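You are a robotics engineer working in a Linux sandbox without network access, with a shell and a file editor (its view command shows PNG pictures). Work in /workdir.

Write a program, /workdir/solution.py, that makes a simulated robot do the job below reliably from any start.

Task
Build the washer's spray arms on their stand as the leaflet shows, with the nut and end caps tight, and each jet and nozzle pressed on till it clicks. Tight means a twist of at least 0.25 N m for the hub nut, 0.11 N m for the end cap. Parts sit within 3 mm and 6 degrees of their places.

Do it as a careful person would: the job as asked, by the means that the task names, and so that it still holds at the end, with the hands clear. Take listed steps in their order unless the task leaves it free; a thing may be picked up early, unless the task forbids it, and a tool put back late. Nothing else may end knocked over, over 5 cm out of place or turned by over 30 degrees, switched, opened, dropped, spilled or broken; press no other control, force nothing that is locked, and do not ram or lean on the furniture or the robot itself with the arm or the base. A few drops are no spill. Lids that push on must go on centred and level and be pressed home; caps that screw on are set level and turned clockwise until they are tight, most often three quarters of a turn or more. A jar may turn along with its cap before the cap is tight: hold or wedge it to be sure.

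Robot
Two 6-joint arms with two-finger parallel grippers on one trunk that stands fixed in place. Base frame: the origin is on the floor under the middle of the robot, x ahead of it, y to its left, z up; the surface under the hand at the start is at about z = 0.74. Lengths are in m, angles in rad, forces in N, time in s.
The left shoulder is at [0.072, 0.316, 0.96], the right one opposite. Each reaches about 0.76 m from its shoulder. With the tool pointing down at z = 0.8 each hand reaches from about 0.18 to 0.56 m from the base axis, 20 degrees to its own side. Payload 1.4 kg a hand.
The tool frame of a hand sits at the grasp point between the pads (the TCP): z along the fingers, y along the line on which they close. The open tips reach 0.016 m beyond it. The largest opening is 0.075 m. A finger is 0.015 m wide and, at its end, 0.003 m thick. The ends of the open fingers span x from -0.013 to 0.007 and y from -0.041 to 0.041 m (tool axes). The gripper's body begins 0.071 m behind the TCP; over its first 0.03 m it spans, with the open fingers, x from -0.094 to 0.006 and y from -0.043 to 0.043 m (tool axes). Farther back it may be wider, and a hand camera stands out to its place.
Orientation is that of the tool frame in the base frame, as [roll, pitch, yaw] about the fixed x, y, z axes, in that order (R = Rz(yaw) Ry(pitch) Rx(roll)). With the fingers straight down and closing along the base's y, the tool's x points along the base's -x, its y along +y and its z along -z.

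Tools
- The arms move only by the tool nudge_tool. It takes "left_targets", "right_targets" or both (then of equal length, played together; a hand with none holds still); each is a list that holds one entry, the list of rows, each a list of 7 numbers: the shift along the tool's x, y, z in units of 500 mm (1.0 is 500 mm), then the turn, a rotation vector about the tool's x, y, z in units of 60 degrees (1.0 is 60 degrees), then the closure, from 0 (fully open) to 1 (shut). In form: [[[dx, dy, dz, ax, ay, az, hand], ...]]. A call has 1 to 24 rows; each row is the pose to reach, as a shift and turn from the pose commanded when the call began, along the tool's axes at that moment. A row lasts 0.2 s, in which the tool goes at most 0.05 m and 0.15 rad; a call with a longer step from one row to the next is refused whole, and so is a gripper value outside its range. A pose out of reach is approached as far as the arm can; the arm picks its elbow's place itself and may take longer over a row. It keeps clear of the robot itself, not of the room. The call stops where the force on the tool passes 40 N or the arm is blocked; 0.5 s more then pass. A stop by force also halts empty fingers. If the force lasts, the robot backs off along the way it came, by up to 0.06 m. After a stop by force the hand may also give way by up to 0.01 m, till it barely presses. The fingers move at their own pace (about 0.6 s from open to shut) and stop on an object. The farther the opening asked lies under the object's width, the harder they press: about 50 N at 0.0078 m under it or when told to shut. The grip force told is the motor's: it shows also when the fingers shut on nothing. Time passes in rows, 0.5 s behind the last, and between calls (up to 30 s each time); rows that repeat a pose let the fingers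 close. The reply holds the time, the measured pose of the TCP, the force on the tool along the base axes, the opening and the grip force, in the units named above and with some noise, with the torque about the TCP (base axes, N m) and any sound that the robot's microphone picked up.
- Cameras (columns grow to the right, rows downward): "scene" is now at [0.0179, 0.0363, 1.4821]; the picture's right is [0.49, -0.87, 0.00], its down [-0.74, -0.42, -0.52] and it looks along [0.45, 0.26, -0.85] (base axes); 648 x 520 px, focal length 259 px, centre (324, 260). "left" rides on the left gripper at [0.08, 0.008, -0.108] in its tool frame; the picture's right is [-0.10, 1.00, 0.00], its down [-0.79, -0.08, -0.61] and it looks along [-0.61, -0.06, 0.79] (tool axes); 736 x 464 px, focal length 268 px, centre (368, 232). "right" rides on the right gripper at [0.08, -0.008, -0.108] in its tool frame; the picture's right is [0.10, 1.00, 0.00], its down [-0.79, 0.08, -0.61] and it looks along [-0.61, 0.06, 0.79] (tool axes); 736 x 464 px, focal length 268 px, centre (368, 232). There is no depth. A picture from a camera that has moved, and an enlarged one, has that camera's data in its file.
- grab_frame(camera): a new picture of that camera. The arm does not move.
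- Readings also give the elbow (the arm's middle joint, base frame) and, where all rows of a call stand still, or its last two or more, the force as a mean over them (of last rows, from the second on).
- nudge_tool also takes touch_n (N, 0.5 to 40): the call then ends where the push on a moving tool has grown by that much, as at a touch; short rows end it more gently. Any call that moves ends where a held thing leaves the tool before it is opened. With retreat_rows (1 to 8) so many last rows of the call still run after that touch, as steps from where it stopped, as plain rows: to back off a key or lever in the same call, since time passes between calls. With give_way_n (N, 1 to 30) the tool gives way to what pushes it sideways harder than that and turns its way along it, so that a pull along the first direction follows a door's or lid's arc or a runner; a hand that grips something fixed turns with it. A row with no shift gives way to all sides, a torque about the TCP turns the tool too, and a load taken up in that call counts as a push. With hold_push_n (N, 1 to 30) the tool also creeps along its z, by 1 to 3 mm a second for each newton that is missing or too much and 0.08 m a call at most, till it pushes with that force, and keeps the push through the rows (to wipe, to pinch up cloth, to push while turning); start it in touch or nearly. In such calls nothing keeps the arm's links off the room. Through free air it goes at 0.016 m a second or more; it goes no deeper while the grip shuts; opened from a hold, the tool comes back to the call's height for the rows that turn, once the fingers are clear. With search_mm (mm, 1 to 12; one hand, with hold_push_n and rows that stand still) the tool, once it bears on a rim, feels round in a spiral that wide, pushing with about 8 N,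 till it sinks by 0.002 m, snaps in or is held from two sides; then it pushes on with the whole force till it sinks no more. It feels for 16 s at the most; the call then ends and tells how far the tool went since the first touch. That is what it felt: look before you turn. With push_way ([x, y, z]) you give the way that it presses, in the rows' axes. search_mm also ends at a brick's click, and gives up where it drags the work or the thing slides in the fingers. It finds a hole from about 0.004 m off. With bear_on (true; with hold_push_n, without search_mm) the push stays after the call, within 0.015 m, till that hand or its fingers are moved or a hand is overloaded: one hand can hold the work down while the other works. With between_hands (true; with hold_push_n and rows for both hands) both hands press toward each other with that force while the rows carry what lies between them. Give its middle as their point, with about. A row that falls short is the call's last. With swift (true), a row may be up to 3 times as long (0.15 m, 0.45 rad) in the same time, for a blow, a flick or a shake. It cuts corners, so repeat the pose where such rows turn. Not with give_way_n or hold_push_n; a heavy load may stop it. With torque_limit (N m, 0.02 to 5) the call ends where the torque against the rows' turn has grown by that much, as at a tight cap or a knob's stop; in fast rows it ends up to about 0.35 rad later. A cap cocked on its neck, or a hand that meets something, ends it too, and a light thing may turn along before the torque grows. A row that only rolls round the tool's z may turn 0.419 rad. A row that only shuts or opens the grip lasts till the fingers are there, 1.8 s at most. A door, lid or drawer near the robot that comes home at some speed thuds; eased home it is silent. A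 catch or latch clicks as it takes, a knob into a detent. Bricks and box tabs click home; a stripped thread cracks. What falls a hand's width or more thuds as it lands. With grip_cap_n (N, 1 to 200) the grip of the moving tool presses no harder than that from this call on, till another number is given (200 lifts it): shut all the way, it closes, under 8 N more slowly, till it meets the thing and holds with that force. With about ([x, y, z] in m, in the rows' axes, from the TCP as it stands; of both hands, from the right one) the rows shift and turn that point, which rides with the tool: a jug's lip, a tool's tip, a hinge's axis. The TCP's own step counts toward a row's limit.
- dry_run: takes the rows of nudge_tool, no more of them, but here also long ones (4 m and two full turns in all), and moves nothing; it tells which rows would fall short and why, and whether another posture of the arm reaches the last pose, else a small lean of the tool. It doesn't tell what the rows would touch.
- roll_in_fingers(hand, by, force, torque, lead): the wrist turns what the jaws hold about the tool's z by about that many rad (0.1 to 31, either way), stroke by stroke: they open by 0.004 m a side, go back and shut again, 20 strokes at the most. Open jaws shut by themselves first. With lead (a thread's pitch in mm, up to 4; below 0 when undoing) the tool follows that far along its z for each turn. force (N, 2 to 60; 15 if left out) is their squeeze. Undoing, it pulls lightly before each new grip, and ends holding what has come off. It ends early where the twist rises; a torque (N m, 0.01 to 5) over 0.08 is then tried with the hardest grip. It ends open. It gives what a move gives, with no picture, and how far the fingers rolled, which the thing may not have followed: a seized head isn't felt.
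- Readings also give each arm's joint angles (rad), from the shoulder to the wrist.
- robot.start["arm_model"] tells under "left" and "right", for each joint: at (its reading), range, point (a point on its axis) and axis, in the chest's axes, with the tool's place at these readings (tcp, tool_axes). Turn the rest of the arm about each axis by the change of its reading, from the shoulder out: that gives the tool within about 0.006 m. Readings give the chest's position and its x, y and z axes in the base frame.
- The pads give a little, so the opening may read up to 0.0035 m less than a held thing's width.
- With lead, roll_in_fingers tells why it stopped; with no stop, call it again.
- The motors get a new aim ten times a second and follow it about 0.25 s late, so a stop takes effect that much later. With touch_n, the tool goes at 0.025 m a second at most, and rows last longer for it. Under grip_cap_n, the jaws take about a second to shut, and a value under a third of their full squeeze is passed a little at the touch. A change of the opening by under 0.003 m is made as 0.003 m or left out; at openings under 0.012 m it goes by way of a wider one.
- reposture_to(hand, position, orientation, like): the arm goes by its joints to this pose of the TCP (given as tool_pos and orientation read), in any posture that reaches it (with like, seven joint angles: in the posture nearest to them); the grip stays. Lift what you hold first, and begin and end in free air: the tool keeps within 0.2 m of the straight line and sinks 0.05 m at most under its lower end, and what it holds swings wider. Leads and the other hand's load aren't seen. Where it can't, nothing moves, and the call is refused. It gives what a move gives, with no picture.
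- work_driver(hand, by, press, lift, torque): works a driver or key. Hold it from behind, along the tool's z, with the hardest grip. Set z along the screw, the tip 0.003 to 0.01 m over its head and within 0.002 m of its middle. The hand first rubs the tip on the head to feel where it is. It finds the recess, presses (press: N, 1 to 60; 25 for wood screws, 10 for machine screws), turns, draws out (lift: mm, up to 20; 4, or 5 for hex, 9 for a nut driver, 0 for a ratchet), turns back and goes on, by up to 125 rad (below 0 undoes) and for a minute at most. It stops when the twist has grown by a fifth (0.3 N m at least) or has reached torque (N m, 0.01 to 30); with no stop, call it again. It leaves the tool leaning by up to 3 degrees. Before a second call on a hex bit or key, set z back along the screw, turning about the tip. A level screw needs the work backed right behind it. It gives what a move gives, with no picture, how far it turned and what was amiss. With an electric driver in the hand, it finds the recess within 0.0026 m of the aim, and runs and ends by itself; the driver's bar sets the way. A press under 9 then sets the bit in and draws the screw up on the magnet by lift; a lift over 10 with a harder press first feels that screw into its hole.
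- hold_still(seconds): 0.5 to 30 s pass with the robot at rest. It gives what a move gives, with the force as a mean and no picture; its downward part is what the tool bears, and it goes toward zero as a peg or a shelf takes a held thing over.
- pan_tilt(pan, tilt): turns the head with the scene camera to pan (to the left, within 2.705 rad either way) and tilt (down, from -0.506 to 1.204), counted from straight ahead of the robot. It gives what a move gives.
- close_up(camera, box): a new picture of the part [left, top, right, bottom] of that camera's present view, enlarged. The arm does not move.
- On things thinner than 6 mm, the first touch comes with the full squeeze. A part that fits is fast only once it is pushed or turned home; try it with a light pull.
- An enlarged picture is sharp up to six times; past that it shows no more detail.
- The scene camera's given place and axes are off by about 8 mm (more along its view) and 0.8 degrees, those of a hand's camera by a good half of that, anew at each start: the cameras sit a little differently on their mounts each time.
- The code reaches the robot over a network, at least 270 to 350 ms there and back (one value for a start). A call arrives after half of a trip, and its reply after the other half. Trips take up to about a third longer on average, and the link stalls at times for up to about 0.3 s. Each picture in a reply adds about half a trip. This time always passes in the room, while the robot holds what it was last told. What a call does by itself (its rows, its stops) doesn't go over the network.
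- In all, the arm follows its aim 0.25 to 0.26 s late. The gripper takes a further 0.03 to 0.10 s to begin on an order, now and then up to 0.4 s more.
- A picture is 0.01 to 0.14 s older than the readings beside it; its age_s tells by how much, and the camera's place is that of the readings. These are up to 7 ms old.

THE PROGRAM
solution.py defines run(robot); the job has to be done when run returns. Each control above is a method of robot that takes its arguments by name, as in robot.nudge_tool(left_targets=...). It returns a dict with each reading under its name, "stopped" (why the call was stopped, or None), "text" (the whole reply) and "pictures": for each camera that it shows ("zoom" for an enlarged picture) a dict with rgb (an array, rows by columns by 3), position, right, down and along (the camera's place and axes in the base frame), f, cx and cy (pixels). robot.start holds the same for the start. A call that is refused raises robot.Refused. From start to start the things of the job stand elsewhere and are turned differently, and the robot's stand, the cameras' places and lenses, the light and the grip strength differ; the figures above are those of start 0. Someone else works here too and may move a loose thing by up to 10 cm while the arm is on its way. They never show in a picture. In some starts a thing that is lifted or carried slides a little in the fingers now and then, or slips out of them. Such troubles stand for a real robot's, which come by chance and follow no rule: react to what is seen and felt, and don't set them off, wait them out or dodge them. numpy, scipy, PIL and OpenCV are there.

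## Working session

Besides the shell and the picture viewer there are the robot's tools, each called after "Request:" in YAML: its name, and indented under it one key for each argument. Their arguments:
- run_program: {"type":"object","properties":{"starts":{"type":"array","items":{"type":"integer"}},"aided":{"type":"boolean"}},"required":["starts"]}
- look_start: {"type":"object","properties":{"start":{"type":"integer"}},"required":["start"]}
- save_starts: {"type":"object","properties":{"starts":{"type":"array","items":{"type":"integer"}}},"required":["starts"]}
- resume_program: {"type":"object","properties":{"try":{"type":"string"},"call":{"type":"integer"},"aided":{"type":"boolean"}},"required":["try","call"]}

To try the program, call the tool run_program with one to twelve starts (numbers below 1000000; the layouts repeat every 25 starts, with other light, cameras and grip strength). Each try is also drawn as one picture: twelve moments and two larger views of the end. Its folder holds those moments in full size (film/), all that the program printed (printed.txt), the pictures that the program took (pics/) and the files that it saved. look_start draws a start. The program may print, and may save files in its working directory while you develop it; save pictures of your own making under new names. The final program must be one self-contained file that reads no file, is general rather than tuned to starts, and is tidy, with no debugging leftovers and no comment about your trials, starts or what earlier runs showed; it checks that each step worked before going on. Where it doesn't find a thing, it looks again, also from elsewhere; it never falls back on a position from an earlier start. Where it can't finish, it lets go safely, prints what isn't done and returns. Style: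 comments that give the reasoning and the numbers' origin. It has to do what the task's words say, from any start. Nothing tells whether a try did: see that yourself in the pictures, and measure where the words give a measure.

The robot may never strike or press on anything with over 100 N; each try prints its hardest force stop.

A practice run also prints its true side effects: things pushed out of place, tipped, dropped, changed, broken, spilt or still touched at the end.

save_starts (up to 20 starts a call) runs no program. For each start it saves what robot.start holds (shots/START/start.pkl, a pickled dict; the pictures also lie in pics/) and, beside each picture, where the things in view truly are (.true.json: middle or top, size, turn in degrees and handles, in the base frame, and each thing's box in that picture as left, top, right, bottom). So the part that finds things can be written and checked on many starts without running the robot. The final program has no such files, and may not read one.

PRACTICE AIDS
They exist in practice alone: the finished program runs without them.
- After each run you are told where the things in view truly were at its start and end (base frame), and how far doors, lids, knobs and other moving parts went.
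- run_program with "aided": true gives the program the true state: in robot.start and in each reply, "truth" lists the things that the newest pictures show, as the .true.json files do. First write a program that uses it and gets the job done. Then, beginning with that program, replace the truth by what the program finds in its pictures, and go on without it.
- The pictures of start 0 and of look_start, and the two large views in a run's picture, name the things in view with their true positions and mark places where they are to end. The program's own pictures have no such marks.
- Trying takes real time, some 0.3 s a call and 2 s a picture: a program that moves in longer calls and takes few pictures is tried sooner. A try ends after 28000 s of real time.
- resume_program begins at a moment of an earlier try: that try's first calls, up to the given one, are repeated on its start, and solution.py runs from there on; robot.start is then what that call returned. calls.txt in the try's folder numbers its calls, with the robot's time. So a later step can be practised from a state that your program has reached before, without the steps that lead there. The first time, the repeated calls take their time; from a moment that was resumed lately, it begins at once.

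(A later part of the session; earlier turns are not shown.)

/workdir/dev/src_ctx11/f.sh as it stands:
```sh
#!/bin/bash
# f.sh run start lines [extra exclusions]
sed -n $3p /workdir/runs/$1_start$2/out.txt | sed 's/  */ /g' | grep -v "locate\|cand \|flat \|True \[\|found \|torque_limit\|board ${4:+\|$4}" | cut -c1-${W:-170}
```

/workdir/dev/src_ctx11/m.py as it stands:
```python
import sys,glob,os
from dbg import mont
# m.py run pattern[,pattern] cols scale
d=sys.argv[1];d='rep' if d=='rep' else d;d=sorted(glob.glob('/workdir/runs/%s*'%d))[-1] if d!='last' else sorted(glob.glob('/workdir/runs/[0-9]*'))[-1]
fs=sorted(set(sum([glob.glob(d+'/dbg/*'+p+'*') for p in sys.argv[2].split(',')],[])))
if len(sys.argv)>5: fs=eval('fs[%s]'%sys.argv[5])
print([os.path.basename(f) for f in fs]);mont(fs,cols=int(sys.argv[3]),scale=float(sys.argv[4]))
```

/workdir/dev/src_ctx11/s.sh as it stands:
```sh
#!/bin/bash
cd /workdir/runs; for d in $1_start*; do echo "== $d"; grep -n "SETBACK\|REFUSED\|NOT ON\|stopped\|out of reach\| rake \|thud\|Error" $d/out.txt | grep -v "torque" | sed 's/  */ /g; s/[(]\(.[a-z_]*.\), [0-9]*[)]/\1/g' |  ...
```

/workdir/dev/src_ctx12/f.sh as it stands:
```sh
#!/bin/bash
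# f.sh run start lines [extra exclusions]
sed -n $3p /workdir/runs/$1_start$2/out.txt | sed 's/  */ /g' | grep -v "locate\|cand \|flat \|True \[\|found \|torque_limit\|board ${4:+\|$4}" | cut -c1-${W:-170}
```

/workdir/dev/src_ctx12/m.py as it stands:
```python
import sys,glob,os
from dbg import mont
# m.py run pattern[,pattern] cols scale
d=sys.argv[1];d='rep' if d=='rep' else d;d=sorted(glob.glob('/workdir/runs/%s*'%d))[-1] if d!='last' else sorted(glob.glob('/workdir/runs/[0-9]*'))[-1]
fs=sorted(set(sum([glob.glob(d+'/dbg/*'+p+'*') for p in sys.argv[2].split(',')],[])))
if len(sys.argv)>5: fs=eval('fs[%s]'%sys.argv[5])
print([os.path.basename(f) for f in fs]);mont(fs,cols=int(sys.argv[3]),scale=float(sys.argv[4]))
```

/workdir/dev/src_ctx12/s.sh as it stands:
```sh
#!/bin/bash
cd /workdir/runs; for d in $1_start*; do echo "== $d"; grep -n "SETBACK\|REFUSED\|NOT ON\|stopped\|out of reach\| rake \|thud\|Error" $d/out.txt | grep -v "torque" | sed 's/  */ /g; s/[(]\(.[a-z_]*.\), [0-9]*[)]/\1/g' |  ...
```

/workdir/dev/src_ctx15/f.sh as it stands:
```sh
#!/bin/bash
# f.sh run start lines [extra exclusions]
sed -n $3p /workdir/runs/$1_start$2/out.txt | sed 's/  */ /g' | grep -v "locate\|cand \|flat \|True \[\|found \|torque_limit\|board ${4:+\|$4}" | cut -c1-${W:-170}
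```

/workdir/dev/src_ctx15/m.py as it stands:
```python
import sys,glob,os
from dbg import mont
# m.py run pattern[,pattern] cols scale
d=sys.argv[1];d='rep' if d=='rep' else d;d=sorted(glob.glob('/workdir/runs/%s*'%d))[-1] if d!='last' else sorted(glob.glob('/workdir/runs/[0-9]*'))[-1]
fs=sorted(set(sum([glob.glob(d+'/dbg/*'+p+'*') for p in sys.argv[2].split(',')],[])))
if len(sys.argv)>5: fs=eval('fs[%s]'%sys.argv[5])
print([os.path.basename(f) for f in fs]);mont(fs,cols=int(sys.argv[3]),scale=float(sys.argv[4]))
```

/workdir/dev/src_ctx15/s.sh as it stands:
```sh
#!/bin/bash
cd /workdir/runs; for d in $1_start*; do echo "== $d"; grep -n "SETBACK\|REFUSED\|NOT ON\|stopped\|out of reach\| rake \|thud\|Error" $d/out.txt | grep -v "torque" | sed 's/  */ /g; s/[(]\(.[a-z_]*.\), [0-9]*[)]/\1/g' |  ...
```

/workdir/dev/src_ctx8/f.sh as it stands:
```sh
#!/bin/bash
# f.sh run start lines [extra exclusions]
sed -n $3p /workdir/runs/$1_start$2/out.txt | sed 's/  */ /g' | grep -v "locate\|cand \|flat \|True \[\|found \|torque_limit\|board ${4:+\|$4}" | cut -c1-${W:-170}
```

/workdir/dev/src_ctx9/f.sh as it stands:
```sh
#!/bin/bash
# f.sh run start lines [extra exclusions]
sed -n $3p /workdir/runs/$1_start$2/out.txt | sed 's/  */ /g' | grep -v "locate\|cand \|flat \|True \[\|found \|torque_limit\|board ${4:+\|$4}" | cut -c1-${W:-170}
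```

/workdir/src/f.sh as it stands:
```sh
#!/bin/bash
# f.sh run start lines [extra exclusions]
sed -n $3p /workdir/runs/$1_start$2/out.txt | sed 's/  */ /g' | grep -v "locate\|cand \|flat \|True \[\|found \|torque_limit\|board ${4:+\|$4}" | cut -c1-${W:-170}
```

Request:
run_program:
  starts: [46,55,58,64,60,45,61,68]
  aided: true

```text
start 46: the program ran to its end; ended at 1896 s after 910 calls; force stops 0; side effects: none; picture: runs/050_start46/film.png
truly, at the start (base frame, m): arm stand middle [0.463, 0.146, 0.802], turned -7.0 degrees; bearing ring middle [0.683, 0.57, 0.752], turned -77.0 degrees; wash arm middle [0.547, 0.348, 0.765], turned 176.0 degrees; arm spacer middle [0.57, -0.252, 0.757], turned 29.0 degrees; rinse arm middle [0.545, -0.07, 0.768], turned 0.0 degrees; thrust washer middle [0.505, -0.2, 0.76], turned -90.0 degrees; hub nut middle [0.437, -0.173, 0.758], turned -106.0 degrees; end cap middle [0.381, 0.525, 0.757], turned 112.0 degrees; end cap middle [0.475, 0.52, 0.757], turned -90.0 degrees; wash jet middle [0.38, 0.46, 0.757], turned 50.0 degrees; wash jet middle [0.47, 0.455, 0.757], turned -90.0 degrees; wash jet middle [0.507, 0.44, 0.757], turned 106.0 degrees; wash jet middle [0.575, 0.505, 0.757], turned -165.0 degrees; rinse nozzle middle [0.384, -0.091, 0.757], turned 157.0 degrees; rinse nozzle middle [0.491, -0.12, 0.757], turned 138.0 degrees; rinse nozzle middle [0.53, -0.13, 0.757], turned -90.0 degrees
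truly, at the end (base frame, m): arm stand middle [0.37, 0.168, 0.802], turned 32.0 degrees; bearing ring middle [0.369, 0.167, 0.784], turned 148.0 degrees; wash arm middle [0.37, 0.168, 0.804], turned -150.0 degrees; arm spacer middle [0.371, 0.167, 0.818], turned 74.0 degrees; rinse arm middle [0.37, 0.168, 0.838], turned -59.0 degrees; thrust washer middle [0.37, 0.168, 0.843], turned -83.0 degrees; hub nut middle [0.37, 0.168, 0.855], turned -124.0 degrees; end cap middle [0.238, 0.092, 0.818], turned 58.0 degrees; end cap middle [0.501, 0.244, 0.818], turned -82.0 degrees; wash jet middle [0.325, 0.142, 0.818], turned -38.0 degrees; wash jet middle [0.415, 0.194, 0.818], turned -71.0 degrees; wash jet middle [0.454, 0.217, 0.818], turned 144.0 degrees; wash jet middle [0.285, 0.119, 0.818], turned 63.0 degrees; rinse nozzle middle [0.339, 0.222, 0.851], turned -135.0 degrees; rinse nozzle middle [0.309, 0.269, 0.851], turned 106.0 degrees; rinse nozzle middle [0.402, 0.115, 0.851], turned -30.0 degrees
done

start 55: the program ran to its end; ended at 1911 s after 905 calls; force stops 0; side effects: none; picture: runs/050_start55/film.png
truly, at the start (base frame, m): arm stand middle [0.54, 0.125, 0.802], turned 171.0 degrees; bearing ring middle [0.553, 0.5, 0.752], turned 37.0 degrees; wash arm middle [0.545, 0.34, 0.772], turned 0.0 degrees; arm spacer middle [0.575, -0.296, 0.757], turned -57.0 degrees; rinse arm middle [0.538, -0.085, 0.763], turned 179.0 degrees; thrust washer middle [0.505, -0.25, 0.76], turned -90.0 degrees; hub nut middle [0.31, -0.058, 0.75], turned -53.0 degrees; end cap middle [0.234, 0.425, 0.75], turned 101.0 degrees; end cap middle [0.422, 0.443, 0.757], turned -139.0 degrees; wash jet middle [0.311, 0.316, 0.749],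 turned -32.0 degrees; wash jet middle [0.47, 0.405, 0.757], turned -90.0 degrees; wash jet middle [0.53, 0.405, 0.757], turned -90.0 degrees; rinse nozzle middle [0.361, -0.141, 0.749], turned 12.0 degrees; rinse nozzle middle [0.47, -0.18, 0.757], turned -90.0 degrees; rinse nozzle middle [0.562, -0.182, 0.757], turned -121.0 degrees; rinse nozzle middle [0.613, -0.237, 0.757], turned 108.0 degrees
truly, at the end (base frame, m): arm stand middle [0.371, 0.136, 0.802], turned -146.0 degrees; bearing ring middle [0.371, 0.136, 0.784], turned 37.0 degrees; wash arm middle [0.371, 0.136, 0.804], turned 32.0 degrees; arm spacer middle [0.371, 0.135, 0.818], turned -15.0 degrees; rinse arm middle [0.371, 0.136, 0.838], turned -58.0 degrees; thrust washer middle [0.371, 0.136, 0.843], turned -18.0 degrees; hub nut middle [0.371, 0.136, 0.855], turned -121.0 degrees; end cap middle [0.243, 0.055, 0.818], turned 103.0 degrees; end cap middle [0.5, 0.218, 0.818], turned -102.0 degrees; wash jet middle [0.454, 0.189, 0.818], turned -141.0 degrees; wash jet middle [0.415, 0.164, 0.818], turned -72.0 degrees; wash jet middle [0.327, 0.108, 0.818], turned 24.0 degrees; wash jet middle [0.288, 0.084, 0.818], turned -34.0 degrees; rinse nozzle middle [0.309, 0.237, 0.851], turned 72.0 degrees; rinse nozzle middle [0.338, 0.189, 0.851], turned 20.0 degrees; rinse nozzle middle [0.404, 0.084, 0.851], turned -94.0 degrees
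Setback: the left arm was stopped on its way
Setback: the left arm was stopped on its way
done

start 58: the program ran to its end; ended at 2745 s after 990 calls; force stops 0; side effects: none; picture: runs/050_start58/film.png
truly, at the start (base frame, m): arm stand middle [0.513, -0.08, 0.802], turned -150.0 degrees; bearing ring middle [0.662, 0.191, 0.752], turned 64.0 degrees; wash arm middle [0.55, 0.117, 0.772], turned 177.0 degrees; arm spacer middle [0.708, -0.39, 0.757], turned -94.0 degrees; rinse arm middle [0.545, -0.332, 0.768], turned 0.0 degrees; thrust washer middle [0.506, -0.462, 0.76], turned -90.0 degrees; hub nut middle [0.383, -0.472, 0.758], turned -12.0 degrees; end cap middle [0.41, 0.27, 0.757], turned -90.0 degrees; end cap middle [0.475, 0.27, 0.757], turned -90.0 degrees; wash jet middle [0.358, 0.256, 0.752], turned 31.0 degrees; wash jet middle [0.47, 0.205, 0.757], turned -90.0 degrees; wash jet middle [0.53, 0.205, 0.757], turned -90.0 degrees; wash jet middle [0.732, 0.287, 0.752], turned -21.0 degrees; rinse nozzle middle [0.363, -0.323, 0.749], turned -52.0 degrees; rinse nozzle middle [0.486, -0.378, 0.757], turned -87.0 degrees; rinse nozzle middle [0.551, -0.418, 0.757], turned -14.0 degrees
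truly, at the end (base frame, m): arm stand middle [0.34, -0.061, 0.802], turned -124.0 degrees; bearing ring middle [0.662, 0.191, 0.752], turned 63.0 degrees; wash arm middle [0.555, 0.19, 0.776], turned -173.0 degrees; arm spacer middle [0.708, -0.39, 0.757], turned -94.0 degrees; rinse arm middle [0.545, -0.332, 0.768], turned 0.0 degrees; thrust washer middle [0.506, -0.462, 0.76], turned -90.0 degrees; hub nut middle [0.383, -0.472, 0.758], turned -12.0 degrees; end cap middle [0.41, 0.27, 0.757], turned -90.0 degrees; end cap middle [0.475, 0.27, 0.757], turned -90.0 degrees; wash jet middle [0.359, 0.257, 0.752], turned 31.0 degrees; wash jet middle [0.47, 0.206, 0.757], turned -88.0 degrees; wash jet middle [0.732, 0.287, 0.752], turned -21.0 degrees; rinse nozzle middle [0.363, -0.323, 0.749], turned -52.0 degrees
Setback: the stand is not where it was
Setback: the left arm was stopped on its way
Setback: the right arm was stopped under its load
Setback: the bearing ring is not where it was
Setback: the bearing ring is not where it was
Setback: found no bearing ring
Setback: found no bearing ring
Setback: found no bearing ring
Setback: the bearing ring is not where it was
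Setback: found no bearing ring
Setback: found no bearing ring
Setback: found no bearing ring
Setback: found no bearing ring
ne 2652, in work
    self.persist(self.fill, seat)
    ~~~~~~~~~~~~^^^^^^^^^^^^^^^^^
  File "solution.py", line 2518, in persist
    say('SETBACK', trouble, [(f.name, f.lineno) for f in traceback.extract_tb(trouble.__traceback__)][1:]); checkpoint(self, 'setback')  #DBG
                                                                                                            ~~~~~~~~~~^^^^^^^^^^^^^^^^^
  File "solution.py", line 2708, in checkpoint
    if STATE['setbacks']>12: raise RuntimeError('dev limit')
                             ^^^^^^^^^^^^^^^^^^^^^^^^^^^^^^^
RuntimeError: dev limit

start 64: the program ran to its end; ended at 2057 s after 976 calls; force stops 0; side effects: none; picture: runs/050_start64/film.png
truly, at the start (base frame, m): arm stand middle [0.468, 0.1, 0.802], turned 0.0 degrees; bearing ring middle [0.648, 0.391, 0.752], turned -108.0 degrees; wash arm middle [0.545, 0.34, 0.772], turned 0.0 degrees; arm spacer middle [0.728, -0.248, 0.755], turned -82.0 degrees; rinse arm middle [0.545, -0.12, 0.768], turned 0.0 degrees; thrust washer middle [0.505, -0.25, 0.76], turned -90.0 degrees; hub nut middle [0.399, -0.223, 0.758], turned 43.0 degrees; end cap middle [0.41, 0.47, 0.757], turned -90.0 degrees; end cap middle [0.475, 0.47, 0.757], turned -90.0 degrees; wash jet middle [0.308, 0.324, 0.749], turned 5.0 degrees; wash jet middle [0.481, 0.394, 0.757], turned 3.0 degrees; wash jet middle [0.53, 0.405, 0.757], turned -90.0 degrees; wash jet middle [0.737, 0.506, 0.749], turned 90.0 degrees; rinse nozzle middle [0.446, -0.167, 0.757], turned 97.0 degrees; rinse nozzle middle [0.475, -0.202, 0.757], turned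 -96.0 degrees; rinse nozzle middle [0.487, -0.167, 0.757], turned 98.0 degrees
truly, at the end (base frame, m): arm stand middle [0.38, 0.154, 0.802], turned 30.0 degrees; bearing ring middle [0.379, 0.156, 0.784], turned -123.0 degrees; wash arm middle [0.38, 0.154, 0.804], turned 28.0 degrees; arm spacer middle [0.379, 0.154, 0.818], turned 46.0 degrees; rinse arm middle [0.38, 0.154, 0.838], turned -62.0 degrees; thrust washer middle [0.38, 0.155, 0.843], turned -64.0 degrees; hub nut middle [0.38, 0.154, 0.855], turned 54.0 degrees; end cap middle [0.246, 0.082, 0.818], turned 102.0 degrees; end cap middle [0.514, 0.226, 0.818], turned 116.0 degrees; wash jet middle [0.293, 0.108, 0.818], turned -128.0 degrees; wash jet middle [0.334, 0.13, 0.818], turned 23.0 degrees; wash jet middle [0.426, 0.179, 0.818], turned 10.0 degrees; wash jet middle [0.466, 0.2, 0.818], turned -122.0 degrees; rinse nozzle middle [0.435, 0.05, 0.851], turned 98.0 degrees; rinse nozzle middle [0.351, 0.209, 0.851], turned -3.0 degrees; rinse nozzle middle [0.409, 0.1, 0.851], turned 79.0 degrees
Setback: the spacer has been moved
done

start 60: the program ran to its end; ended at 1920 s after 910 calls; force stops 0; side effects: none; picture: runs/050_start60/film.png
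truly, at the start (base frame, m): arm stand middle [0.463, 0.146, 0.802], turned 18.0 degrees; bearing ring middle [0.643, 0.547, 0.752], turned -105.0 degrees; wash arm middle [0.545, 0.39, 0.772], turned 0.0 degrees; arm spacer middle [0.729, -0.158, 0.755], turned -141.0 degrees; rinse arm middle [0.545, -0.07, 0.768], turned 0.0 degrees; thrust washer middle [0.505, -0.2, 0.76], turned -90.0 degrees; hub nut middle [0.343, -0.078, 0.75], turned -6.0 degrees; end cap middle [0.224, 0.411, 0.75], turned 1.0 degrees; end cap middle [0.475, 0.52, 0.757], turned -90.0 degrees; wash jet middle [0.253, 0.469, 0.749], turned -170.0 degrees; wash jet middle [0.47, 0.455, 0.757], turned -90.0 degrees; wash jet middle [0.53, 0.455, 0.757], turned -90.0 degrees; wash jet middle [0.567, 0.618, 0.749], turned 81.0 degrees; rinse nozzle middle [0.442, -0.026, 0.749], turned -173.0 degrees; rinse nozzle middle [0.492, -0.159, 0.757], turned -71.0 degrees; rinse nozzle middle [0.555, -0.153, 0.757], turned -168.0 degrees
truly, at the end (base frame, m): arm stand middle [0.381, 0.209, 0.802], turned 35.0 degrees; bearing ring middle [0.381, 0.208, 0.784], turned -93.0 degrees; wash arm middle [0.381, 0.209, 0.804], turned 33.0 degrees; arm spacer middle [0.38, 0.209, 0.818], turned -8.0 degrees; rinse arm middle [0.381, 0.209, 0.838], turned -57.0 degrees; thrust washer middle [0.381, 0.209, 0.843], turned -2.0 degrees; hub nut middle [0.381, 0.209, 0.855], turned -73.0 degrees; end cap middle [0.254, 0.126, 0.818], turned -143.0 degrees; end cap middle [0.508, 0.292, 0.819], turned -82.0 degrees; wash jet middle [0.299, 0.156, 0.818], turned 173.0 degrees; wash jet middle [0.337, 0.181, 0.818], turned -82.0 degrees; wash jet middle [0.425, 0.237, 0.818], turned -115.0 degrees;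 wash jet middle [0.463, 0.263, 0.818], turned -161.0 degrees; rinse nozzle middle [0.445, 0.11, 0.851], turned -127.0 degrees; rinse nozzle middle [0.414, 0.157, 0.851], turned -60.0 degrees; rinse nozzle middle [0.348, 0.262, 0.851], turned -86.0 degrees
Setback: the nozzle has been moved
done

start 45: the program ran to its end; ended at 1897 s after 896 calls; force stops 0; side effects: none; picture: runs/050_start45/film.png
truly, at the start (base frame, m): arm stand middle [0.511, 0.09, 0.802], turned -23.0 degrees; bearing ring middle [0.581, 0.487, 0.752], turned 167.0 degrees; wash arm middle [0.545, 0.34, 0.772], turned 0.0 degrees; arm spacer middle [0.664, -0.292, 0.757], turned 96.0 degrees; rinse arm middle [0.545, -0.12, 0.768], turned 0.0 degrees; thrust washer middle [0.505, -0.25, 0.76], turned -90.0 degrees; hub nut middle [0.36, -0.278, 0.754], turned -49.0 degrees; end cap middle [0.41, 0.47, 0.757], turned -90.0 degrees; end cap middle [0.475, 0.47, 0.757], turned -90.0 degrees; wash jet middle [0.249, 0.302, 0.749], turned 102.0 degrees; wash jet middle [0.47, 0.405, 0.757], turned -90.0 degrees; wash jet middle [0.53, 0.405, 0.757], turned -90.0 degrees; wash jet middle [0.708, 0.405, 0.757], turned 132.0 degrees; rinse nozzle middle [0.442, -0.244, 0.757], turned -86.0 degrees; rinse nozzle middle [0.502, -0.172, 0.757], turned -45.0 degrees; rinse nozzle middle [0.542, -0.171, 0.757], turned -6.0 degrees
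truly, at the end (base frame, m): arm stand middle [0.354, 0.039, 0.802], turned -52.0 degrees; bearing ring middle [0.354, 0.038, 0.784], turned 105.0 degrees; wash arm middle [0.354, 0.039, 0.804], turned -53.0 degrees; arm spacer middle [0.353, 0.038, 0.818], turned 154.0 degrees; rinse arm middle [0.354, 0.039, 0.838], turned 36.0 degrees; thrust washer middle [0.354, 0.038, 0.843], turned -49.0 degrees; hub nut middle [0.354, 0.039, 0.855], turned 9.0 degrees; end cap middle [0.262, 0.16, 0.818], turned -147.0 degrees; end cap middle [0.446, -0.083, 0.818], turned -89.0 degrees; wash jet middle [0.413, -0.039, 0.818], turned -44.0 degrees; wash jet middle [0.385, -0.003, 0.818], turned -144.0 degrees; wash jet middle [0.323, 0.08, 0.818], turned -163.0 degrees; wash jet middle [0.295, 0.117, 0.818], turned 28.0 degrees; rinse nozzle middle [0.304, 0.002, 0.851], turned -25.0 degrees; rinse nozzle middle [0.45, 0.108, 0.851], turned 26.0 degrees; rinse nozzle middle [0.404, 0.075, 0.851], turned 12.0 degrees
Setback: the stand is not where it was
done

start 61: the program ran to its end; ended at 1714 s after 834 calls; force stops 0; side effects: none; picture: runs/050_start61/film.png
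truly, at the start (base frame, m): arm stand middle [0.498, 0.087, 0.802], turned -73.0 degrees; bearing ring middle [0.574, 0.472, 0.752], turned 135.0 degrees; wash arm middle [0.495, 0.289, 0.765], turned 171.0 degrees; arm spacer middle [0.585, -0.25, 0.757], turned 41.0 degrees; rinse arm middle [0.537, -0.115, 0.768], turned 1.0 degrees; thrust washer middle [0.5, -0.246, 0.76], turned -89.0 degrees; hub nut middle [0.398, -0.267, 0.758], turned 30.0 degrees; end cap middle [0.41, 0.47, 0.757], turned -90.0 degrees; end cap middle [0.437, 0.399, 0.757], turned -134.0 degrees; wash jet middle [0.281, 0.385, 0.749], turned -60.0 degrees; wash jet middle [0.571, 0.372, 0.757], turned 78.0 degrees; wash jet middle [0.513, 0.401, 0.757], turned -53.0 degrees; wash jet middle [0.646, 0.418, 0.757], turned 54.0 degrees; rinse nozzle middle [0.379, -0.135, 0.757], turned 176.0 degrees; rinse nozzle middle [0.511, -0.17, 0.757], turned 174.0 degrees; rinse nozzle middle [0.574, -0.166, 0.757], turned 115.0 degrees
truly, at the end (base frame, m): arm stand middle [0.348, 0.077, 0.802], turned -98.0 degrees; bearing ring middle [0.348, 0.078, 0.784], turned 61.0 degrees; wash arm middle [0.348, 0.077, 0.804], turned 80.0 degrees; arm spacer middle [0.347, 0.076, 0.818], turned 112.0 degrees; rinse arm middle [0.348, 0.077, 0.838], turned -11.0 degrees; thrust washer middle [0.347, 0.077, 0.843], turned -31.0 degrees; hub nut middle [0.348, 0.077, 0.855], turned -94.0 degrees; end cap middle [0.373, 0.227, 0.818], turned -149.0 degrees; end cap middle [0.323, -0.073, 0.818], turned 139.0 degrees; wash jet middle [0.332, -0.019, 0.818], turned 74.0 degrees; wash jet middle [0.357, 0.129, 0.818], turned -19.0 degrees; wash jet middle [0.339, 0.026, 0.818], turned -61.0 degrees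; wash jet middle [0.364, 0.174, 0.818], turned -42.0 degrees; rinse nozzle middle [0.464, 0.054, 0.851], turned -74.0 degrees; rinse nozzle middle [0.409, 0.065, 0.851], turned -160.0 degrees; rinse nozzle middle [0.287, 0.089, 0.851], turned 143.0 degrees
done

start 68: the program ran to its end; ended at 1848 s after 873 calls; force stops 0; side effects: none; picture: runs/050_start68/film.png
truly, at the start (base frame, m): arm stand middle [0.543, 0.085, 0.802], turned 55.0 degrees; bearing ring middle [0.558, 0.439, 0.752], turned 142.0 degrees; wash arm middle [0.545, 0.29, 0.772], turned 0.0 degrees; arm spacer middle [0.718, -0.273, 0.757], turned 147.0 degrees; rinse arm middle [0.545, -0.17, 0.768], turned 0.0 degrees; thrust washer middle [0.505, -0.3, 0.76], turned -90.0 degrees; hub nut middle [0.334, -0.291, 0.75], turned -50.0 degrees; end cap middle [0.382, 0.424, 0.757], turned -48.0 degrees; end cap middle [0.475, 0.42, 0.757], turned -90.0 degrees; wash jet middle [0.385, 0.353, 0.757], turned -59.0 degrees; wash jet middle [0.47, 0.355, 0.757], turned -90.0 degrees; wash jet middle [0.53, 0.355, 0.757], turned -90.0 degrees; wash jet middle [0.717, 0.352, 0.757], turned -98.0 degrees; rinse nozzle middle [0.398, -0.102, 0.749], turned 28.0 degrees; rinse nozzle middle [0.545, -0.237, 0.757], turned -32.0 degrees; rinse nozzle middle [0.616, -0.364, 0.749], turned 42.0 degrees
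truly, at the end (base frame, m): arm stand middle [0.359, 0.017, 0.802], turned 56.0 degrees; bearing ring middle [0.359, 0.018, 0.784], turned 82.0 degrees; wash arm middle [0.359, 0.017, 0.804], turned -126.0 degrees; rinse arm middle [0.359, 0.017, 0.838], turned -37.0 degrees; thrust washer middle [0.359, 0.017, 0.843], turned -78.0 degrees; hub nut middle [0.359, 0.017, 0.855], turned -75.0 degrees; end cap middle [0.27, -0.107, 0.818], turned -101.0 degrees; end cap middle [0.448, 0.14, 0.818], turned -115.0 degrees; wash jet middle [0.302, -0.063, 0.818], turned -49.0 degrees; wash jet middle [0.329, -0.026, 0.818], turned -151.0 degrees; wash jet middle [0.39, 0.059, 0.818], turned 36.0 degrees; wash jet middle [0.416, 0.096, 0.818], turned -164.0 degrees; rinse nozzle middle [0.31, 0.054, 0.851], turned 52.0 degrees; rinse nozzle middle [0.409, -0.021, 0.851], turned 134.0 degrees; rinse nozzle middle [0.453, -0.054, 0.851], turned 47.0 degrees; rinse nozzle middle [0.265, 0.088, 0.851], turned 72.0 degrees
Setback: the left arm was stopped under its load
Setback: the end cap does not sit right
done
```

```bash
cd /workdir/src; W=230 ./s.sh 050; n=$(grep -n "checkpoint calibrated" ../runs/050_start58/out.txt | cut -d: -f1); W=200 ./f.sh 050 58 "$n,\$" 'arm places\|settle\|dip \|rating' | head -90
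```

```text
== 050_start45
466:SETBACK the stand is not where it was [fill, mount, line_up, see_seat]
797: NOT ON 0
== 050_start46
308: NOT ON 0
322: NOT ON 1
726: NOT ON 0
== 050_start55
261: [152 nudge_tool 341s] {} [stopped in row 7 (left hand): the held thing left the tool; the commanded pose is now the measured one]
262:SETBACK the left arm was stopped on its way [fill, fetch, pick, line, follow]
436: [244 nudge_tool 514s] {} [stopped in row 7 (left hand): the held thing left the tool; the commanded pose is now the measured one]
437:SETBACK the left arm was stopped on its way [fill, fetch, pick, line, follow]
== 050_start58
207:SETBACK the stand is not where it was [place_stand, drag_stand, see_stand]
335: [122 nudge_tool 306s] {} [stopped in row 7 (left hand): the held thing left the tool; the commanded pose is now the measured one]
336:SETBACK the left arm was stopped on its way [place_stand, fetch, put, go, travel, follow]
481: [154 nudge_tool 388s] {} [stopped in row 4 (right hand): the arm was blocked; the commanded pose is now the measured one]
482:SETBACK the right arm was stopped under its load [place_stand, drag_stand, strain]
628:SETBACK the bearing ring is not where it was [fill, fetch, inspect]
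753:SETBACK the bearing ring is not where it was [fill, fetch, inspect]
1381:SETBACK found no bearing ring [fill]
2016:SETBACK found no bearing ring [fill]
2698:SETBACK found no bearing ring [fill]
2843:SETBACK the bearing ring is not where it was [fill, fetch, inspect]
3503:SETBACK found no bearing ring [fill]
4153:SETBACK found no bearing ring [fill]
4766:SETBACK found no bearing ring [fill]
5371:SETBACK found no bearing ring [fill]
5391: say(SETBACK, trouble, [(f.name, f.lineno) for f in traceback.extract_tb(trouble.__traceback__)][1:]); checkpoint(self, setback) #DBG
5394: if STATE[setbacks]>12: raise RuntimeError(dev limit)
5396:RuntimeError: dev limit
== 050_start60
761:SETBACK the nozzle has been moved [fill, fetch, pick, approach]
== 050_start61
684: NOT ON 0
== 050_start64
305: rake 1.7 right [-25.8 -15.3 0. ] tilt 72 [-0.0252 0.9997 -0. ]
308:SETBACK the spacer has been moved [fill, fetch, get_at, rake, approach]
401: rake 2.8 right [-21. -28. 0.] tilt 62 [-0.0365 0.9993 -0. ]
412: rake 2.8 right [-13.1 -48.3 0. ] tilt 62 [-0.1634 0.9866 -0. ]
== 050_start68
211: [103 nudge_tool 274s] {} [stopped in row 4 (left hand): the arm was blocked; the commanded pose is now the measured one]
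212: [104 reposture_to 275s] {hand: left} [stopped (left hand): the held thing left the tool; the commanded pose is now the measured one]
213:SETBACK the left arm was stopped under its load [place_stand, drag_stand, strain]
337: [131 nudge_tool 337s] {} ["right hand out of reach, approached as far as the arm can: row 1 (row 1: the arm cant take that pose from this posture; short by 0.0 m and 0.087 rad)"]
596:SETBACK the end cap does not sit right [fill, tighten, check]
=== checkpoint calibrated call 72 t 205
 stand [-0.5 -0.1 0.5 0. 0. 0. ] 0.88 1
 post 0.0178 [-0.9 -0.1 -3.8 -0. 0.3 -0.1]
 dragged [16.3 5.9 -1.9 1.7 -2.9 -2.9] [6.7, 5.3, 2.5] 0.0178
 dragged [15. 5.8 -1.6 1.6 -2.7 -2.6] [13.6, 7.5, 3.6] 0.0178
 dragged [29.9 12.8 -2.4 4.2 -6.2 -3.6] [17.9, 7.9, -2.3] 0.0183
 dragged [32.3 13.6 -1.4 4.3 -6.4 1.4] [20.3, 7.0, -5.5] 0.0189
 dragged [ 6.3 1.5 2.9 1. -1.5 2.8] [20.2, 6.5, -7.6] 0.0187
 dragged [-2.6 -1.7 3.6 -0.5 1. 0.4] [21.5, 4.9, -5.7] 0.0183
 dragged [-4.1 -2.8 2.4 -0.6 0.9 -1.7] [19.2, 6.4, -4.4] 0.0181
 dragged [-0.9 -0.9 2. 0.4 0.5 -0.8] [20.1, 6.0, -2.6] 0.0181
 dragged [ 4.8 3.4 4.4 0.9 -1.5 0.9] [20.6, 7.7, -1.7] 0.0176
 dragged [ 6.7 3.7 4.5 0.6 -1.3 -0.2] [21.9, 8.1, -0.4] 0.0172
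 dragged [ 7.6 -17.2 3.7 -4.9 -2.4 1.4] [22.1, 1.7, 1.6] 0.0029
 dragged [ 9.7 -10.1 1.6 -2.7 -2.2 -0.8] [24.3, 0.2, 2.6] 0.0027
 dragged [ 3.5 -2.7 -0.6 -0.3 -0.7 -1.1] [23.0, 2.3, -0.3] 0.0025
 dragged [-1.5 -2.2 -0.5 -0.1 0. -0.3] [24.1, -1.7, 0.7] 0.0025
 stand [ -7.5 18.7 -1.2 1.2 0.5 -21. ] 0.61 10
SETBACK the stand is not where it was [('place_stand', 2613), ('drag_stand', 1922), ('see_stand', 1930)]
=== checkpoint setback call 96 t 248
 truth [('arm stand', [0.323, -0.116, 0.802], 0), ('bearing ring', [0.662, 0.191, 0.752], 0), ('wash arm', [0.55, 0.117, 0.772], 0), ('arm spacer', [0.708, -0.39, 0.757], 0), ('rinse arm', [0.545, -0.
 inspect wash arm 0.7 [ 0.5 -0.7 -2.4] [-0.0087 -0.0145 0.9999] ground 0.7542
 plan wash arm 3.3 left tilts [30, 30] roomy 1 1 to (array([0.54, 0.4 , 0.74]), array([0., 0., 1.]))
 hover wash arm 0.61 [ 0.5 0.3 -0.9 0. -0.2 -0.1]
 shut 0.0479 53.9 [-1. 0.6 -0.4 0.6 0.5 1.2]
 grip wash arm 0.6 0.89 change [ 0. 0. -0.3 -0.2 0.1 -0.1] middle [-0.4 0. 12.8] width 0.0479
 narrow way 8 0 0 0
 [122 nudge_tool 306s] {} ['stopped in row 7 (left hand): the held thing left the tool; the commanded pose is now the measured one']
SETBACK the left arm was stopped on its way [('place_stand', 2610), ('fetch', 2594), ('put', 1762), ('go', 1591), ('travel', 1010), ('follow', 726)]
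=== checkpoint setback call 123 t 307
 truth [('arm stand', [0.323, -0.116, 0.802], 0), ('bearing ring', [0.662, 0.191, 0.752], 0), ('wash arm', [0.555, 0.19, 0.776], 44), ('arm spacer', [0.708, -0.39, 0.757], 0), ('rinse arm', [0.545, -0
 search [ 0.5546 -0.4142 0.755 ] right 661
 search [0.5463 0.2567 0.755 ] left 567
 stand [-1.2 -1. 1. -0.2 0.4 0.1] 0.91 1
 post 0.0178 [-0.3 -0.6 0.6 -0.2 0. -0. ]
 dragged [ -7.7 -14.8 -0.6 -1.2 1.7 -1.9] [-6.8, -8.0, 4.6] 0.0178
 dragged [ -7.8 -13.5 -0.5 -2. 2.4 -1.7] [-6.1, -11.9, 3.7] 0.0178
 dragged [-14.5 -27.8 -0.5 -5. 3.7 -2.7] [-7.2, -17.7, 4.1] 0.0183
 dragged [-16.1 -27.8 -1.1 -6.7 3.9 1.7] [-6.2, -21.1, 2.7] 0.0183
 dragged [-15.2 -23.1 -1.2 -5.3 3.4 4.1] [-8.6, -24.9, 1.5] 0.0178
 dragged [-14.4 -16.6 -1.5 -5. 3.2 1.8] [-8.9, -24.6, 2.2] 0.0181
 [154 nudge_tool 388s] {} ['stopped in row 4 (right hand): the arm was blocked; the commanded pose is now the measured one']
SETBACK the right arm was stopped under its load [('place_stand', 2613), ('drag_stand', 1912), ('strain', 737)]
=== checkpoint setback call 155 t 389
 truth [('arm stand', [0.34, -0.061, 0.802], 0), ('bearing ring', [0.662, 0.191, 0.752], 0), ('wash arm', [0.555, 0.19, 0.776], 44), ('arm spacer', [0.708, -0.39, 0.757], 0), ('rinse arm', [0.545, -0.
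 search [ 0.5529 -0.4174 0.755 ] right 662
 search [0.5463 0.2567 0.755 ] left 566
=== checkpoint placed call 172 t 441
---- seat 0 bearing ring
 inspect bearing ring 0.53 [ 8.5 3.5 -9.4] [-0.0128 -0.0012 0.9999] ground 0.7466
 inspect bearing ring 0.54 [ 8.4 2.9 -10. ] [-0.012 0.0024 0.9999] ground 0.746
SETBACK the bearing ring is not where it was [('fill', 2642), ('fetch', 2577), ('inspect', 1646)]
=== checkpoint setback call 176 t 449
 truth [('arm stand', [0.34, -0.061, 0.802], 0), ('bearing ring', [0.662, 0.191, 0.752], 0), ('wash arm', [0.555, 0.19, 0.776], 44), ('arm spacer', [0.708, -0.39, 0.757], 0), ('rinse arm', [0.545, -0.
 inspect bearing ring 0.6 [ 0.2 -0.8 -1.1] [0.0136 0.069 0.9975] ground 0.7451
 inspect bearing ring 0.61 [ 3.1 2. -1.8] [-0.0187 0.0105 0.9998] ground 0.7456
SETBACK the bearing ring is not where it was [('fill', 2642), ('fetch', 2577), ('inspect', 1646)]
=== checkpoint setback call 190 t 493
 truth [('arm stand', [0.34, -0.061, 0.802], 0), ('bearing ring', [0.662, 0.191, 0.752], 0), ('wash arm', [0.555, 0.19, 0.776], 44), ('arm spacer', [0.708, -0.39, 0.757], 0), ('rinse arm', [0.545, -0.
 guide [0.86] [0.93] [ 0.3 -0.7 0.6 0. 0.2 0.1]
 mounted bearing ring 0.42 0 [ 0.6 -0.5 -5.2 -0.1 0.2 -0. ] [0.49 0.44 0.42 0.43 0.41 0.38 0.36 0.35 0.34 0.34 0.34 0.35 0.34 0.33 0.34 0.33 0.32]
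 search [ 0.5546 -0.4142 0.755 ] right 657
 search [0.5463 0.2567 0.755 ] left 560
 search [0.6285 0.2444 0.755 ] left 536
 search [0.5525 0.1472 0.755 ] left 492
 search [ 0.6556 -0.4564 0.755 ] right 451
 search [ 0.4154 -0.4043 0.755 ] right 390
 search [ 0.4563 -0.4534 0.755 ] right 375
 search [0.3958 0.1395 0.755 ] left 316
 search [0.7522 0.1851 0.755 ] left 301
 search [0.4228 0.0864 0.755 ] left 291
 search [ 0.7655 -0.4445 0.755 ] right 260
 search [0.3938 0.3833 0.755 ] left 225
 search [0.4656 0.4317 0.755 ] left 219
 search [0.7619 0.2285 0.755 ] left 214
 search [0.2819 0.2415 0.755 ] left 184
 search [ 0.5722 -0.1441 0.755 ] right 171
 search [ 0.2944 -0.325 0.755 ] right 117
 search [ 0.6855 -0.167 0.755 ] right 104
 search [0.2873 0.1755 0.755 ] left 99
 search [0.6466 0.4969 0.755 ] left 90
 search [0.5252 0.507 0.755 ] left 88
 search [0.2558 0.4003 0.755 ] left 80
 search [ 0.6528 -0.6922 0.755 ] right 76
 search [ 0.4038 -0.6878 0.755 ] right 66
 search [0.2374 0.4152 0.755 ] left 51
 search [ 0.2384 -0.5995 0.755 ] right 34
 search [ 0.2159 -0.395 0.755 ] right 23
 search [0.7717 0.4957 0.755 ] left 16
 search [ 0.2551 -0.6647 0.755 ] right 11
```

```bash
cd /workdir/src; ls ../runs/050_start58/dbg | sed -n 25,60p | tr '\n' ' '; python m.py 050_start58 '0096*,0175*,0176*,0189*,0163*bench*' 3 0.75; sed -n '1910,1916p' ../solution.py; W=200 ./f.sh 050 68 '195,216'; W=200 ./f.sh 050 68 '325,345'
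```

```text
0209_035_bench.jpg 0211_036_bench.jpg 0213_037_bench.jpg 0217_038_bench.jpg 0219_039_bench.jpg 0221_040_bench.jpg 0225_041_bench.jpg 0227_042_bench.jpg 0229_043_bench.jpg 0233_044_bench.jpg 0237_045_bench.jpg 0239_046_bench.jpg 0241_047_bench.jpg 0243_048_bench.jpg 0247_049_bench.jpg 0249_050_bench.jpg 0251_051_bench.jpg 0255_052_bench.jpg 0257_053_bench.jpg 0259_054_bench.jpg 0261_055_bench.jpg 0265_056_bench.jpg 0267_057_bench.jpg 0271_058_bench.jpg 0275_059_bench.jpg 0277_060_bench.jpg 0281_061_bench.jpg 0285_062_bench.jpg 0287_063_bench.jpg 0289_064_bench.jpg 0292_065_bench.jpg 0296_066_bench.jpg 0305_067_bench.jpg 0309_068_seat_0.93.jpg 0309_070_seat_0.93.jpg 0309_072_mounted_bearing_ring_0.37.jpg ['0096_003_stand.jpg', '0176_020_inspect_bearing_ring_0.54.jpg']
        path = steps(T, shift(way[-1], (T[2, 3] - TABLE) * UP), 0.02, 0.07)
        for P in path[:1] + path + path[-1:]:
            arm.strain(P @ grip)
            say('   dragged', mmdeg(diff(arm.T, P @ grip)), arm.reply[arm.hand + '_force'], arm.width)  #DBG
        for _ in range(3):
            if norm((path[-1] @ grip - arm.T)[:2, 3]) > 0.01:
                arm.strain(path[-1] @ grip)
 dip 7.5 -> [-1.6 -1.1 -0.2] [-1.8, -1.0, 3.2]
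 shut 0.0139 50.7 [-1.4 -1. -0.2 -0.3 0.6 -0.1]
 grip nozzle 0.47 0.78 change [ 0.4 0.1 0.8 -0.2 -0.1 0.1] middle [-3.1 0. 12.8] width 0.0139
 grip nozzle 0.46 0.75 change [ 0.1 0.1 0.1 0. -0. -0. ] middle [-3. 0.1 12.9] width 0.0139
 dip 8.4 -> [-5. 0.6 2.2] [-1.7, 0.9, 5.7]
 dip 2.2 -> [-5.1 0.6 1.9] [-3.2, 1.7, 6.2]
 put [-4.8 0.5 1.9 0.4 1.1 -0.2]
 stand [-0.6 1.2 -0.7 0.2 0.2 0.1] 0.9 1
 settle [-1.5 1.7 0. 0.3 0.3 -0. ] [ 0. 0. 0.71 0. -0.24 0. ]
 settled [-1.5 0.9 0. 0.1 0.3 -0.1] high -0.8
 post 0.018 [ 0.3 0.2 -0.2 0.2 -0.1 0.1]
 dragged [15. 7.4 -1.4 0.1 -2.1 -0.4] [15.3, -5.6, 4.4] 0.0182
 dragged [12.7 6.1 -1.5 0.6 -2.4 -0.3] [18.5, -4.0, 2.7] 0.0182
 dragged [27.4 12.5 -0.7 0.8 -4.9 -0.6] [22.9, -1.5, 0.1] 0.0187
 dragged [24.3 10.7 -0.6 2.8 -5.3 -1.4] [24.1, 0.1, -3.0] 0.0192
 dragged [10.8 4.5 1.1 1.2 -2.7 0.8] [25.4, 0.4, -0.1] 0.0194
 [103 nudge_tool 274s] {} ['stopped in row 4 (left hand): the arm was blocked; the commanded pose is now the measured one']
 [104 reposture_to 275s] {'hand': 'left'} ['stopped (left hand): the held thing left the tool; the commanded pose is now the measured one']
SETBACK the left arm was stopped under its load [('place_stand', 2613), ('drag_stand', 1912), ('strain', 737)]
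=== checkpoint setback call 104 t 275
 truth [('arm stand', [0.471, 0.058, 0.802], 0), ('bearing ring', [0.558, 0.439, 0.752], 0), ('wash arm', [0.545, 0.29, 0.772], 0), ('arm spacer', [0.718, -0.273, 0.757], 0), ('rinse arm', [0.545, -0.
 stand [ 1.6 -0.6 0.2 0.1 -0. -0.2] 0.9 1
 settled [ 0.1 0.9 0. -0. 0. -0. ] high 4.4
 post 0.018 [ 0. -0.1 2.8 0.5 -0.2 -0.1]
 dragged [16.7 8.2 -0.4 2.3 -2.5 -1.4] [9.9, 9.0, 5.0] 0.018
 dragged [14.5 8.5 -0.4 2.3 -2.5 -1.2] [12.3, 10.2, 2.5] 0.018
 dragged [29.3 17.1 -0.4 4.9 -5.1 -2.4] [18.4, 13.7, -0.2] 0.018
 dragged [23. 9.1 1.7 3.8 -3.4 -3.4] [18.8, 12.3, -4.8] 0.018
 dragged [ 7.8 -1.5 4.8 0.3 -1.3 -0.7] [20.2, 11.2, -6.1] 0.0187
 dragged [-3. -7.1 5.5 -1.5 0.4 0.4] [19.2, 9.9, -3.8] 0.0187
 dragged [ 6.2 -2.2 4.1 -0.5 -1. 0.1] [21.2, 9.6, -1.1] 0.019
 dragged [ 8.9 1.4 4.5 0.4 -2. -0. ] [24.0, 9.3, -0.6] 0.019
 dragged [ 8.5 1.5 4.4 0.5 -2.1 -0. ] [23.3, 8.6, -0.5] 0.019
 [131 nudge_tool 337s] {} ["right hand out of reach, approached as far as the arm can: row 1 (row 1: the arm can't take that pose from this posture; short by 0.0 m and 0.087 rad)"]
 stand [12.3 9.6 0.5 0.1 -0. -7.1] 0.9 1
 stand [-2.3 0.5 -0.3 0.1 0.5 0.1] 0.86 1
 settled [-0.5 1.2 0. 0.1 0.3 -0.3] high 0.3
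 post 0.018 [ 1. -1.6 0.2 -0.2 -0.4 0.3]
 dragged [12.5 -0.9 -0.9 -1.1 -1.1 -2.2] [12.7, -3.2, 5.4] 0.0185
 dragged [10.2 -2. -1.2 -0.8 -2.2 -0.9] [15.1, -2.6, 4.6] 0.0192
 dragged [21.1 2.6 -0.6 0.4 -4.3 0.5] [19.1, -1.7, 4.6] 0.0192
 dragged [18.8 3. -0.5 0.7 -4.3 1.3] [20.0, -1.8, 2.8] 0.0192
```

View /workdir/pics/a.png

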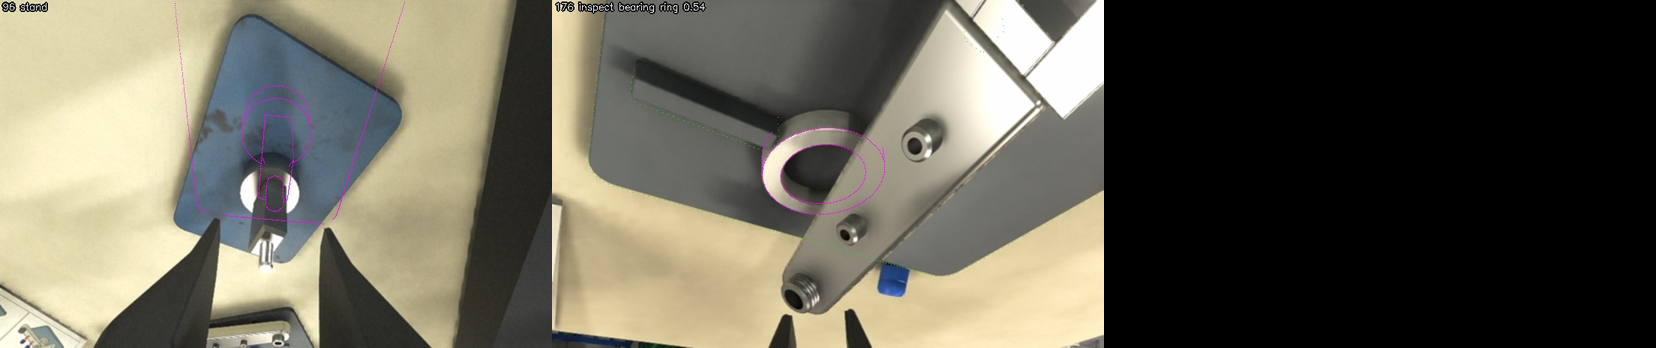

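```bash
cd /workdir/src; W=190 ./f.sh 050 45 '448,470' 'settle\|dip '; echo; W=190 ./f.sh 050 46 '290,345' 'settle \|dip '; echo; W=190 ./f.sh 050 68 '572,600' 'settle \|dip '
```

```text
 inspect end cap 0.91 [ 1. -1.8 0.8] [-0.0158 -0.0007 0.9999] ground 0.7486
 plan end cap 5.8 left tilts [25, 25] roomy 1 1 to None
 hover end cap 0.88 [-0.8 1.7 0. 0.1 -0.4 0.2]
 shut 0.0267 57.0 [ 0.8 0.2 -0.2 0.4 0.7 -2.1]
 grip end cap 0.84 0.95 change [ 0.2 -0.4 0.1 0. 0.4 -0. ] middle [ 1.2 -0.4 12.7] width 0.0267
 guide [0.82, 0.79, 0.71, 0.69, 0.57] [0.7, 0.24, 0.24, 0.67, 0.88] [ 0.6 0.8 -1.8 0. 0.2 -0.6]
 grip end cap 0.84 0.92 change [-0.2 0. -0.2 0. -0. -0. ] middle [ 1. -0.4 12.6] width 0.0267
 guide [0.69, 0.72, 0.71, 0.64, 0.61, 0.57, 0.45, 0.38] [0.35, 0.31, 0.3, 0.38, 0.34, 0.35, 0.25, 0.34] [-0.5 -1.9 -0.5 -0.1 0.3 -0.4]
SETBACK the stand is not where it was [('fill', 2643), ('mount', 2090), ('line_up', 2048), ('see_seat', 1982)]
=== checkpoint setback call 417 t 931
 truth [('arm stand', [0.354, 0.039, 0.802], 0), ('bearing ring', [0.354, 0.038, 0.784], 0), ('wash arm', [0.354, 0.039, 0.804], 0), ('arm spacer', [0.353, 0.038, 0.818], 0), ('rinse arm', [
 put [-3.1 3.8 0.5 0.6 0.9 0.1]

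 settled [ 0.7 0.7 0. -0.4 -0.7 0.2] high 9.3
 shut 0.0486 56.7 [-0.3 -0.1 1.3 0.6 0.7 -0.1]
 grip wash arm 0.39 0.45 change [ 3.7 -0.6 2.5 -0.1 3.3 -0.6] middle [ 2.2 -0.6 14.2] width 0.0482
 guide [0.78] [0.92] [-0.1 0.9 0.8 0.1 -0. 0.2]
 grip wash arm 0.33 0.49 change [ 0. -0. 0. -0. -0. 0.] middle [ 2.2 -0.6 14.2] width 0.0482
 settled [-0.2 -0.1 0. -0.5 -1.3 -0.5] high 12.8
 guide [0.97] [1.0] [ 0.8 0.2 -0.4 -0. 0. -0. ]
 settled [ 1. -0.1 0. -0.5 -1.5 -0.5] high 8.4
 entered [-1. -0.8 44.8] [-4.6, 2.9, 2.5] 0.0475
 lowered [-2.5 -0.1 42.2] [-5.8, 3.3, 24.7] 0.0475
 NOT ON 0
 guide [0.69] [0.84] [-0.8 -0.4 1.3 0. 0. 0. ]
 grip wash arm 0.28 0.49 change [ 1.6 0. 2.5 0.3 6.8 -0.5] middle [ 2.7 -0.6 17. ] width 0.0475
 settled [ 1.1 -1.1 0. -0.5 -1.2 -0.1] high 6.5
 guide [0.98] [1.0] [ 0.5 0.6 -1.3 0. 0. -0.1]
 settled [-0.3 0.4 0. -0.8 -1.6 0.6] high 11.9
 entered [-2.2 -0.6 43.2] [-3.8, 1.2, -1.1] 0.0475
 lowered [-3.4 -0.9 36.6] [-4.9, 0.6, 22.8] 0.0475
 NOT ON 1
 guide [0.73] [0.9] [-0.1 0. 0.9 0.1 -0. 0.1]
 grip wash arm 0.51 0.62 change [-2.2 0.3 0.6 -0.6 6.2 0.9] middle [-0.6 -0.4 18. ] width 0.0475
 settled [ 1.7 -0.2 0. -0.9 -1.4 -0.1] high 10.9
 guide [0.98] [1.0] [ 0.7 -0.2 -0.5 -0.3 -0.1 -0.1]
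 settled [ 0.9 -0.4 0. -0.9 -1.4 -0.9] high 7.7
 entered [-1.9 0.8 42.8] [-1.5, 0.6, -0.7] 0.0475
 lowered [-1.5 0.3 -0.3] [-1.9, -0.9, 1.7] 0.0475
 guide [0.75] [0.86] [0.1 0.1 0.3 0.3 0. 0.1]
 mounted wash arm 0.7 0 [ 0.7 0.2 -0.5 -0.1 0.1 -0.7] [0.6 0.63 0.65 0.64 0.65 0.62 0.4 0.24 0.19 0.13 0.14 0.12 0.1 0.07 0.08 0.07 0.08]
=== checkpoint wash arm call 250 t 528
---- seat 2 spacer
 inspect spacer 0.97 [-0.6 1.3 -0.1] [-0.0127 0.0001 0.9999] ground 0.7476
 plan spacer 5.4 right tilts [30, 30] roomy 1 1 to None
 hover spacer 0.9 [ 0.7 -0.1 0.5 -0.1 -0.7 0.3]

 inspect end cap 0.68 [-2.2 -0.3 3.4] [-0.0041 -0.005 1. ] ground 0.7513
 plan end cap 3.5 left tilts [5, 5] roomy 1 1 to None
 hover end cap 0.78 [ 1.4 0.7 2.5 0.3 -0.2 -0.1]
 settled [ 1.2 0.2 0. 0.1 -0.6 0. ] high 8.2
 shut 0.0264 49.3 [-0.1 -0. 1. -0.1 0.3 0. ]
 grip end cap 0.8 0.86 change [ 0.6 0.1 -0.1 0.3 0.1 0.4] middle [ 0.4 0.2 12. ] width 0.0264
 guide [0.65] [0.93] [ 0.4 2.4 -1.9 0.1 0.8 -0.6]
 grip end cap 0.79 0.86 change [ 0. -0. 0.1 -0. -0. 0. ] middle [ 0.4 0.2 12.1] width 0.0264
 settled [ 0.9 0. 0. -1.1 0. 0. ] high 9.4
 guide [0.65] [0.91] [-1.4 -1.1 0.9 -0.1 0.1 -0.3]
 settled [-0.4 -0. 0. -1.1 0.2 0. ] high 9.0
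 entered [0.2 1.1 4.8] [-5.9, 8.6, 3.8] 0.0264
 tighten right 190
 guide [0.6, 0.59, 0.58, 0.57, 0.57, 0.56, 0.53] [0.49, 0.49, 0.51, 0.49, 0.5, 0.41, 0.5] [-4.3 -9.1 -3.7 0.2 -0.2 0.2]
 mounted end cap 0.12 0 [-0.1 -0.1 7.2 -0.2 0.5 0. ] [0.11 0.09 0.09 0.12 0.15 0.14 0.16 0.15 0.15 0.16 0.17 0.13 0.13 0.13 0.13 0.12 0.12]
SETBACK the end cap does not sit right [('fill', 2647), ('tighten', 2175), ('check', 2118)]
=== checkpoint setback call 461 t 1023
 truth [('arm stand', [0.359, 0.017, 0.802], 0), ('bearing ring', [0.359, 0.018, 0.784], 0), ('wash arm', [0.359, 0.016, 0.804], 0), ('arm spacer', [0.359, 0.016, 0.818], 0), ('rinse arm', [
```

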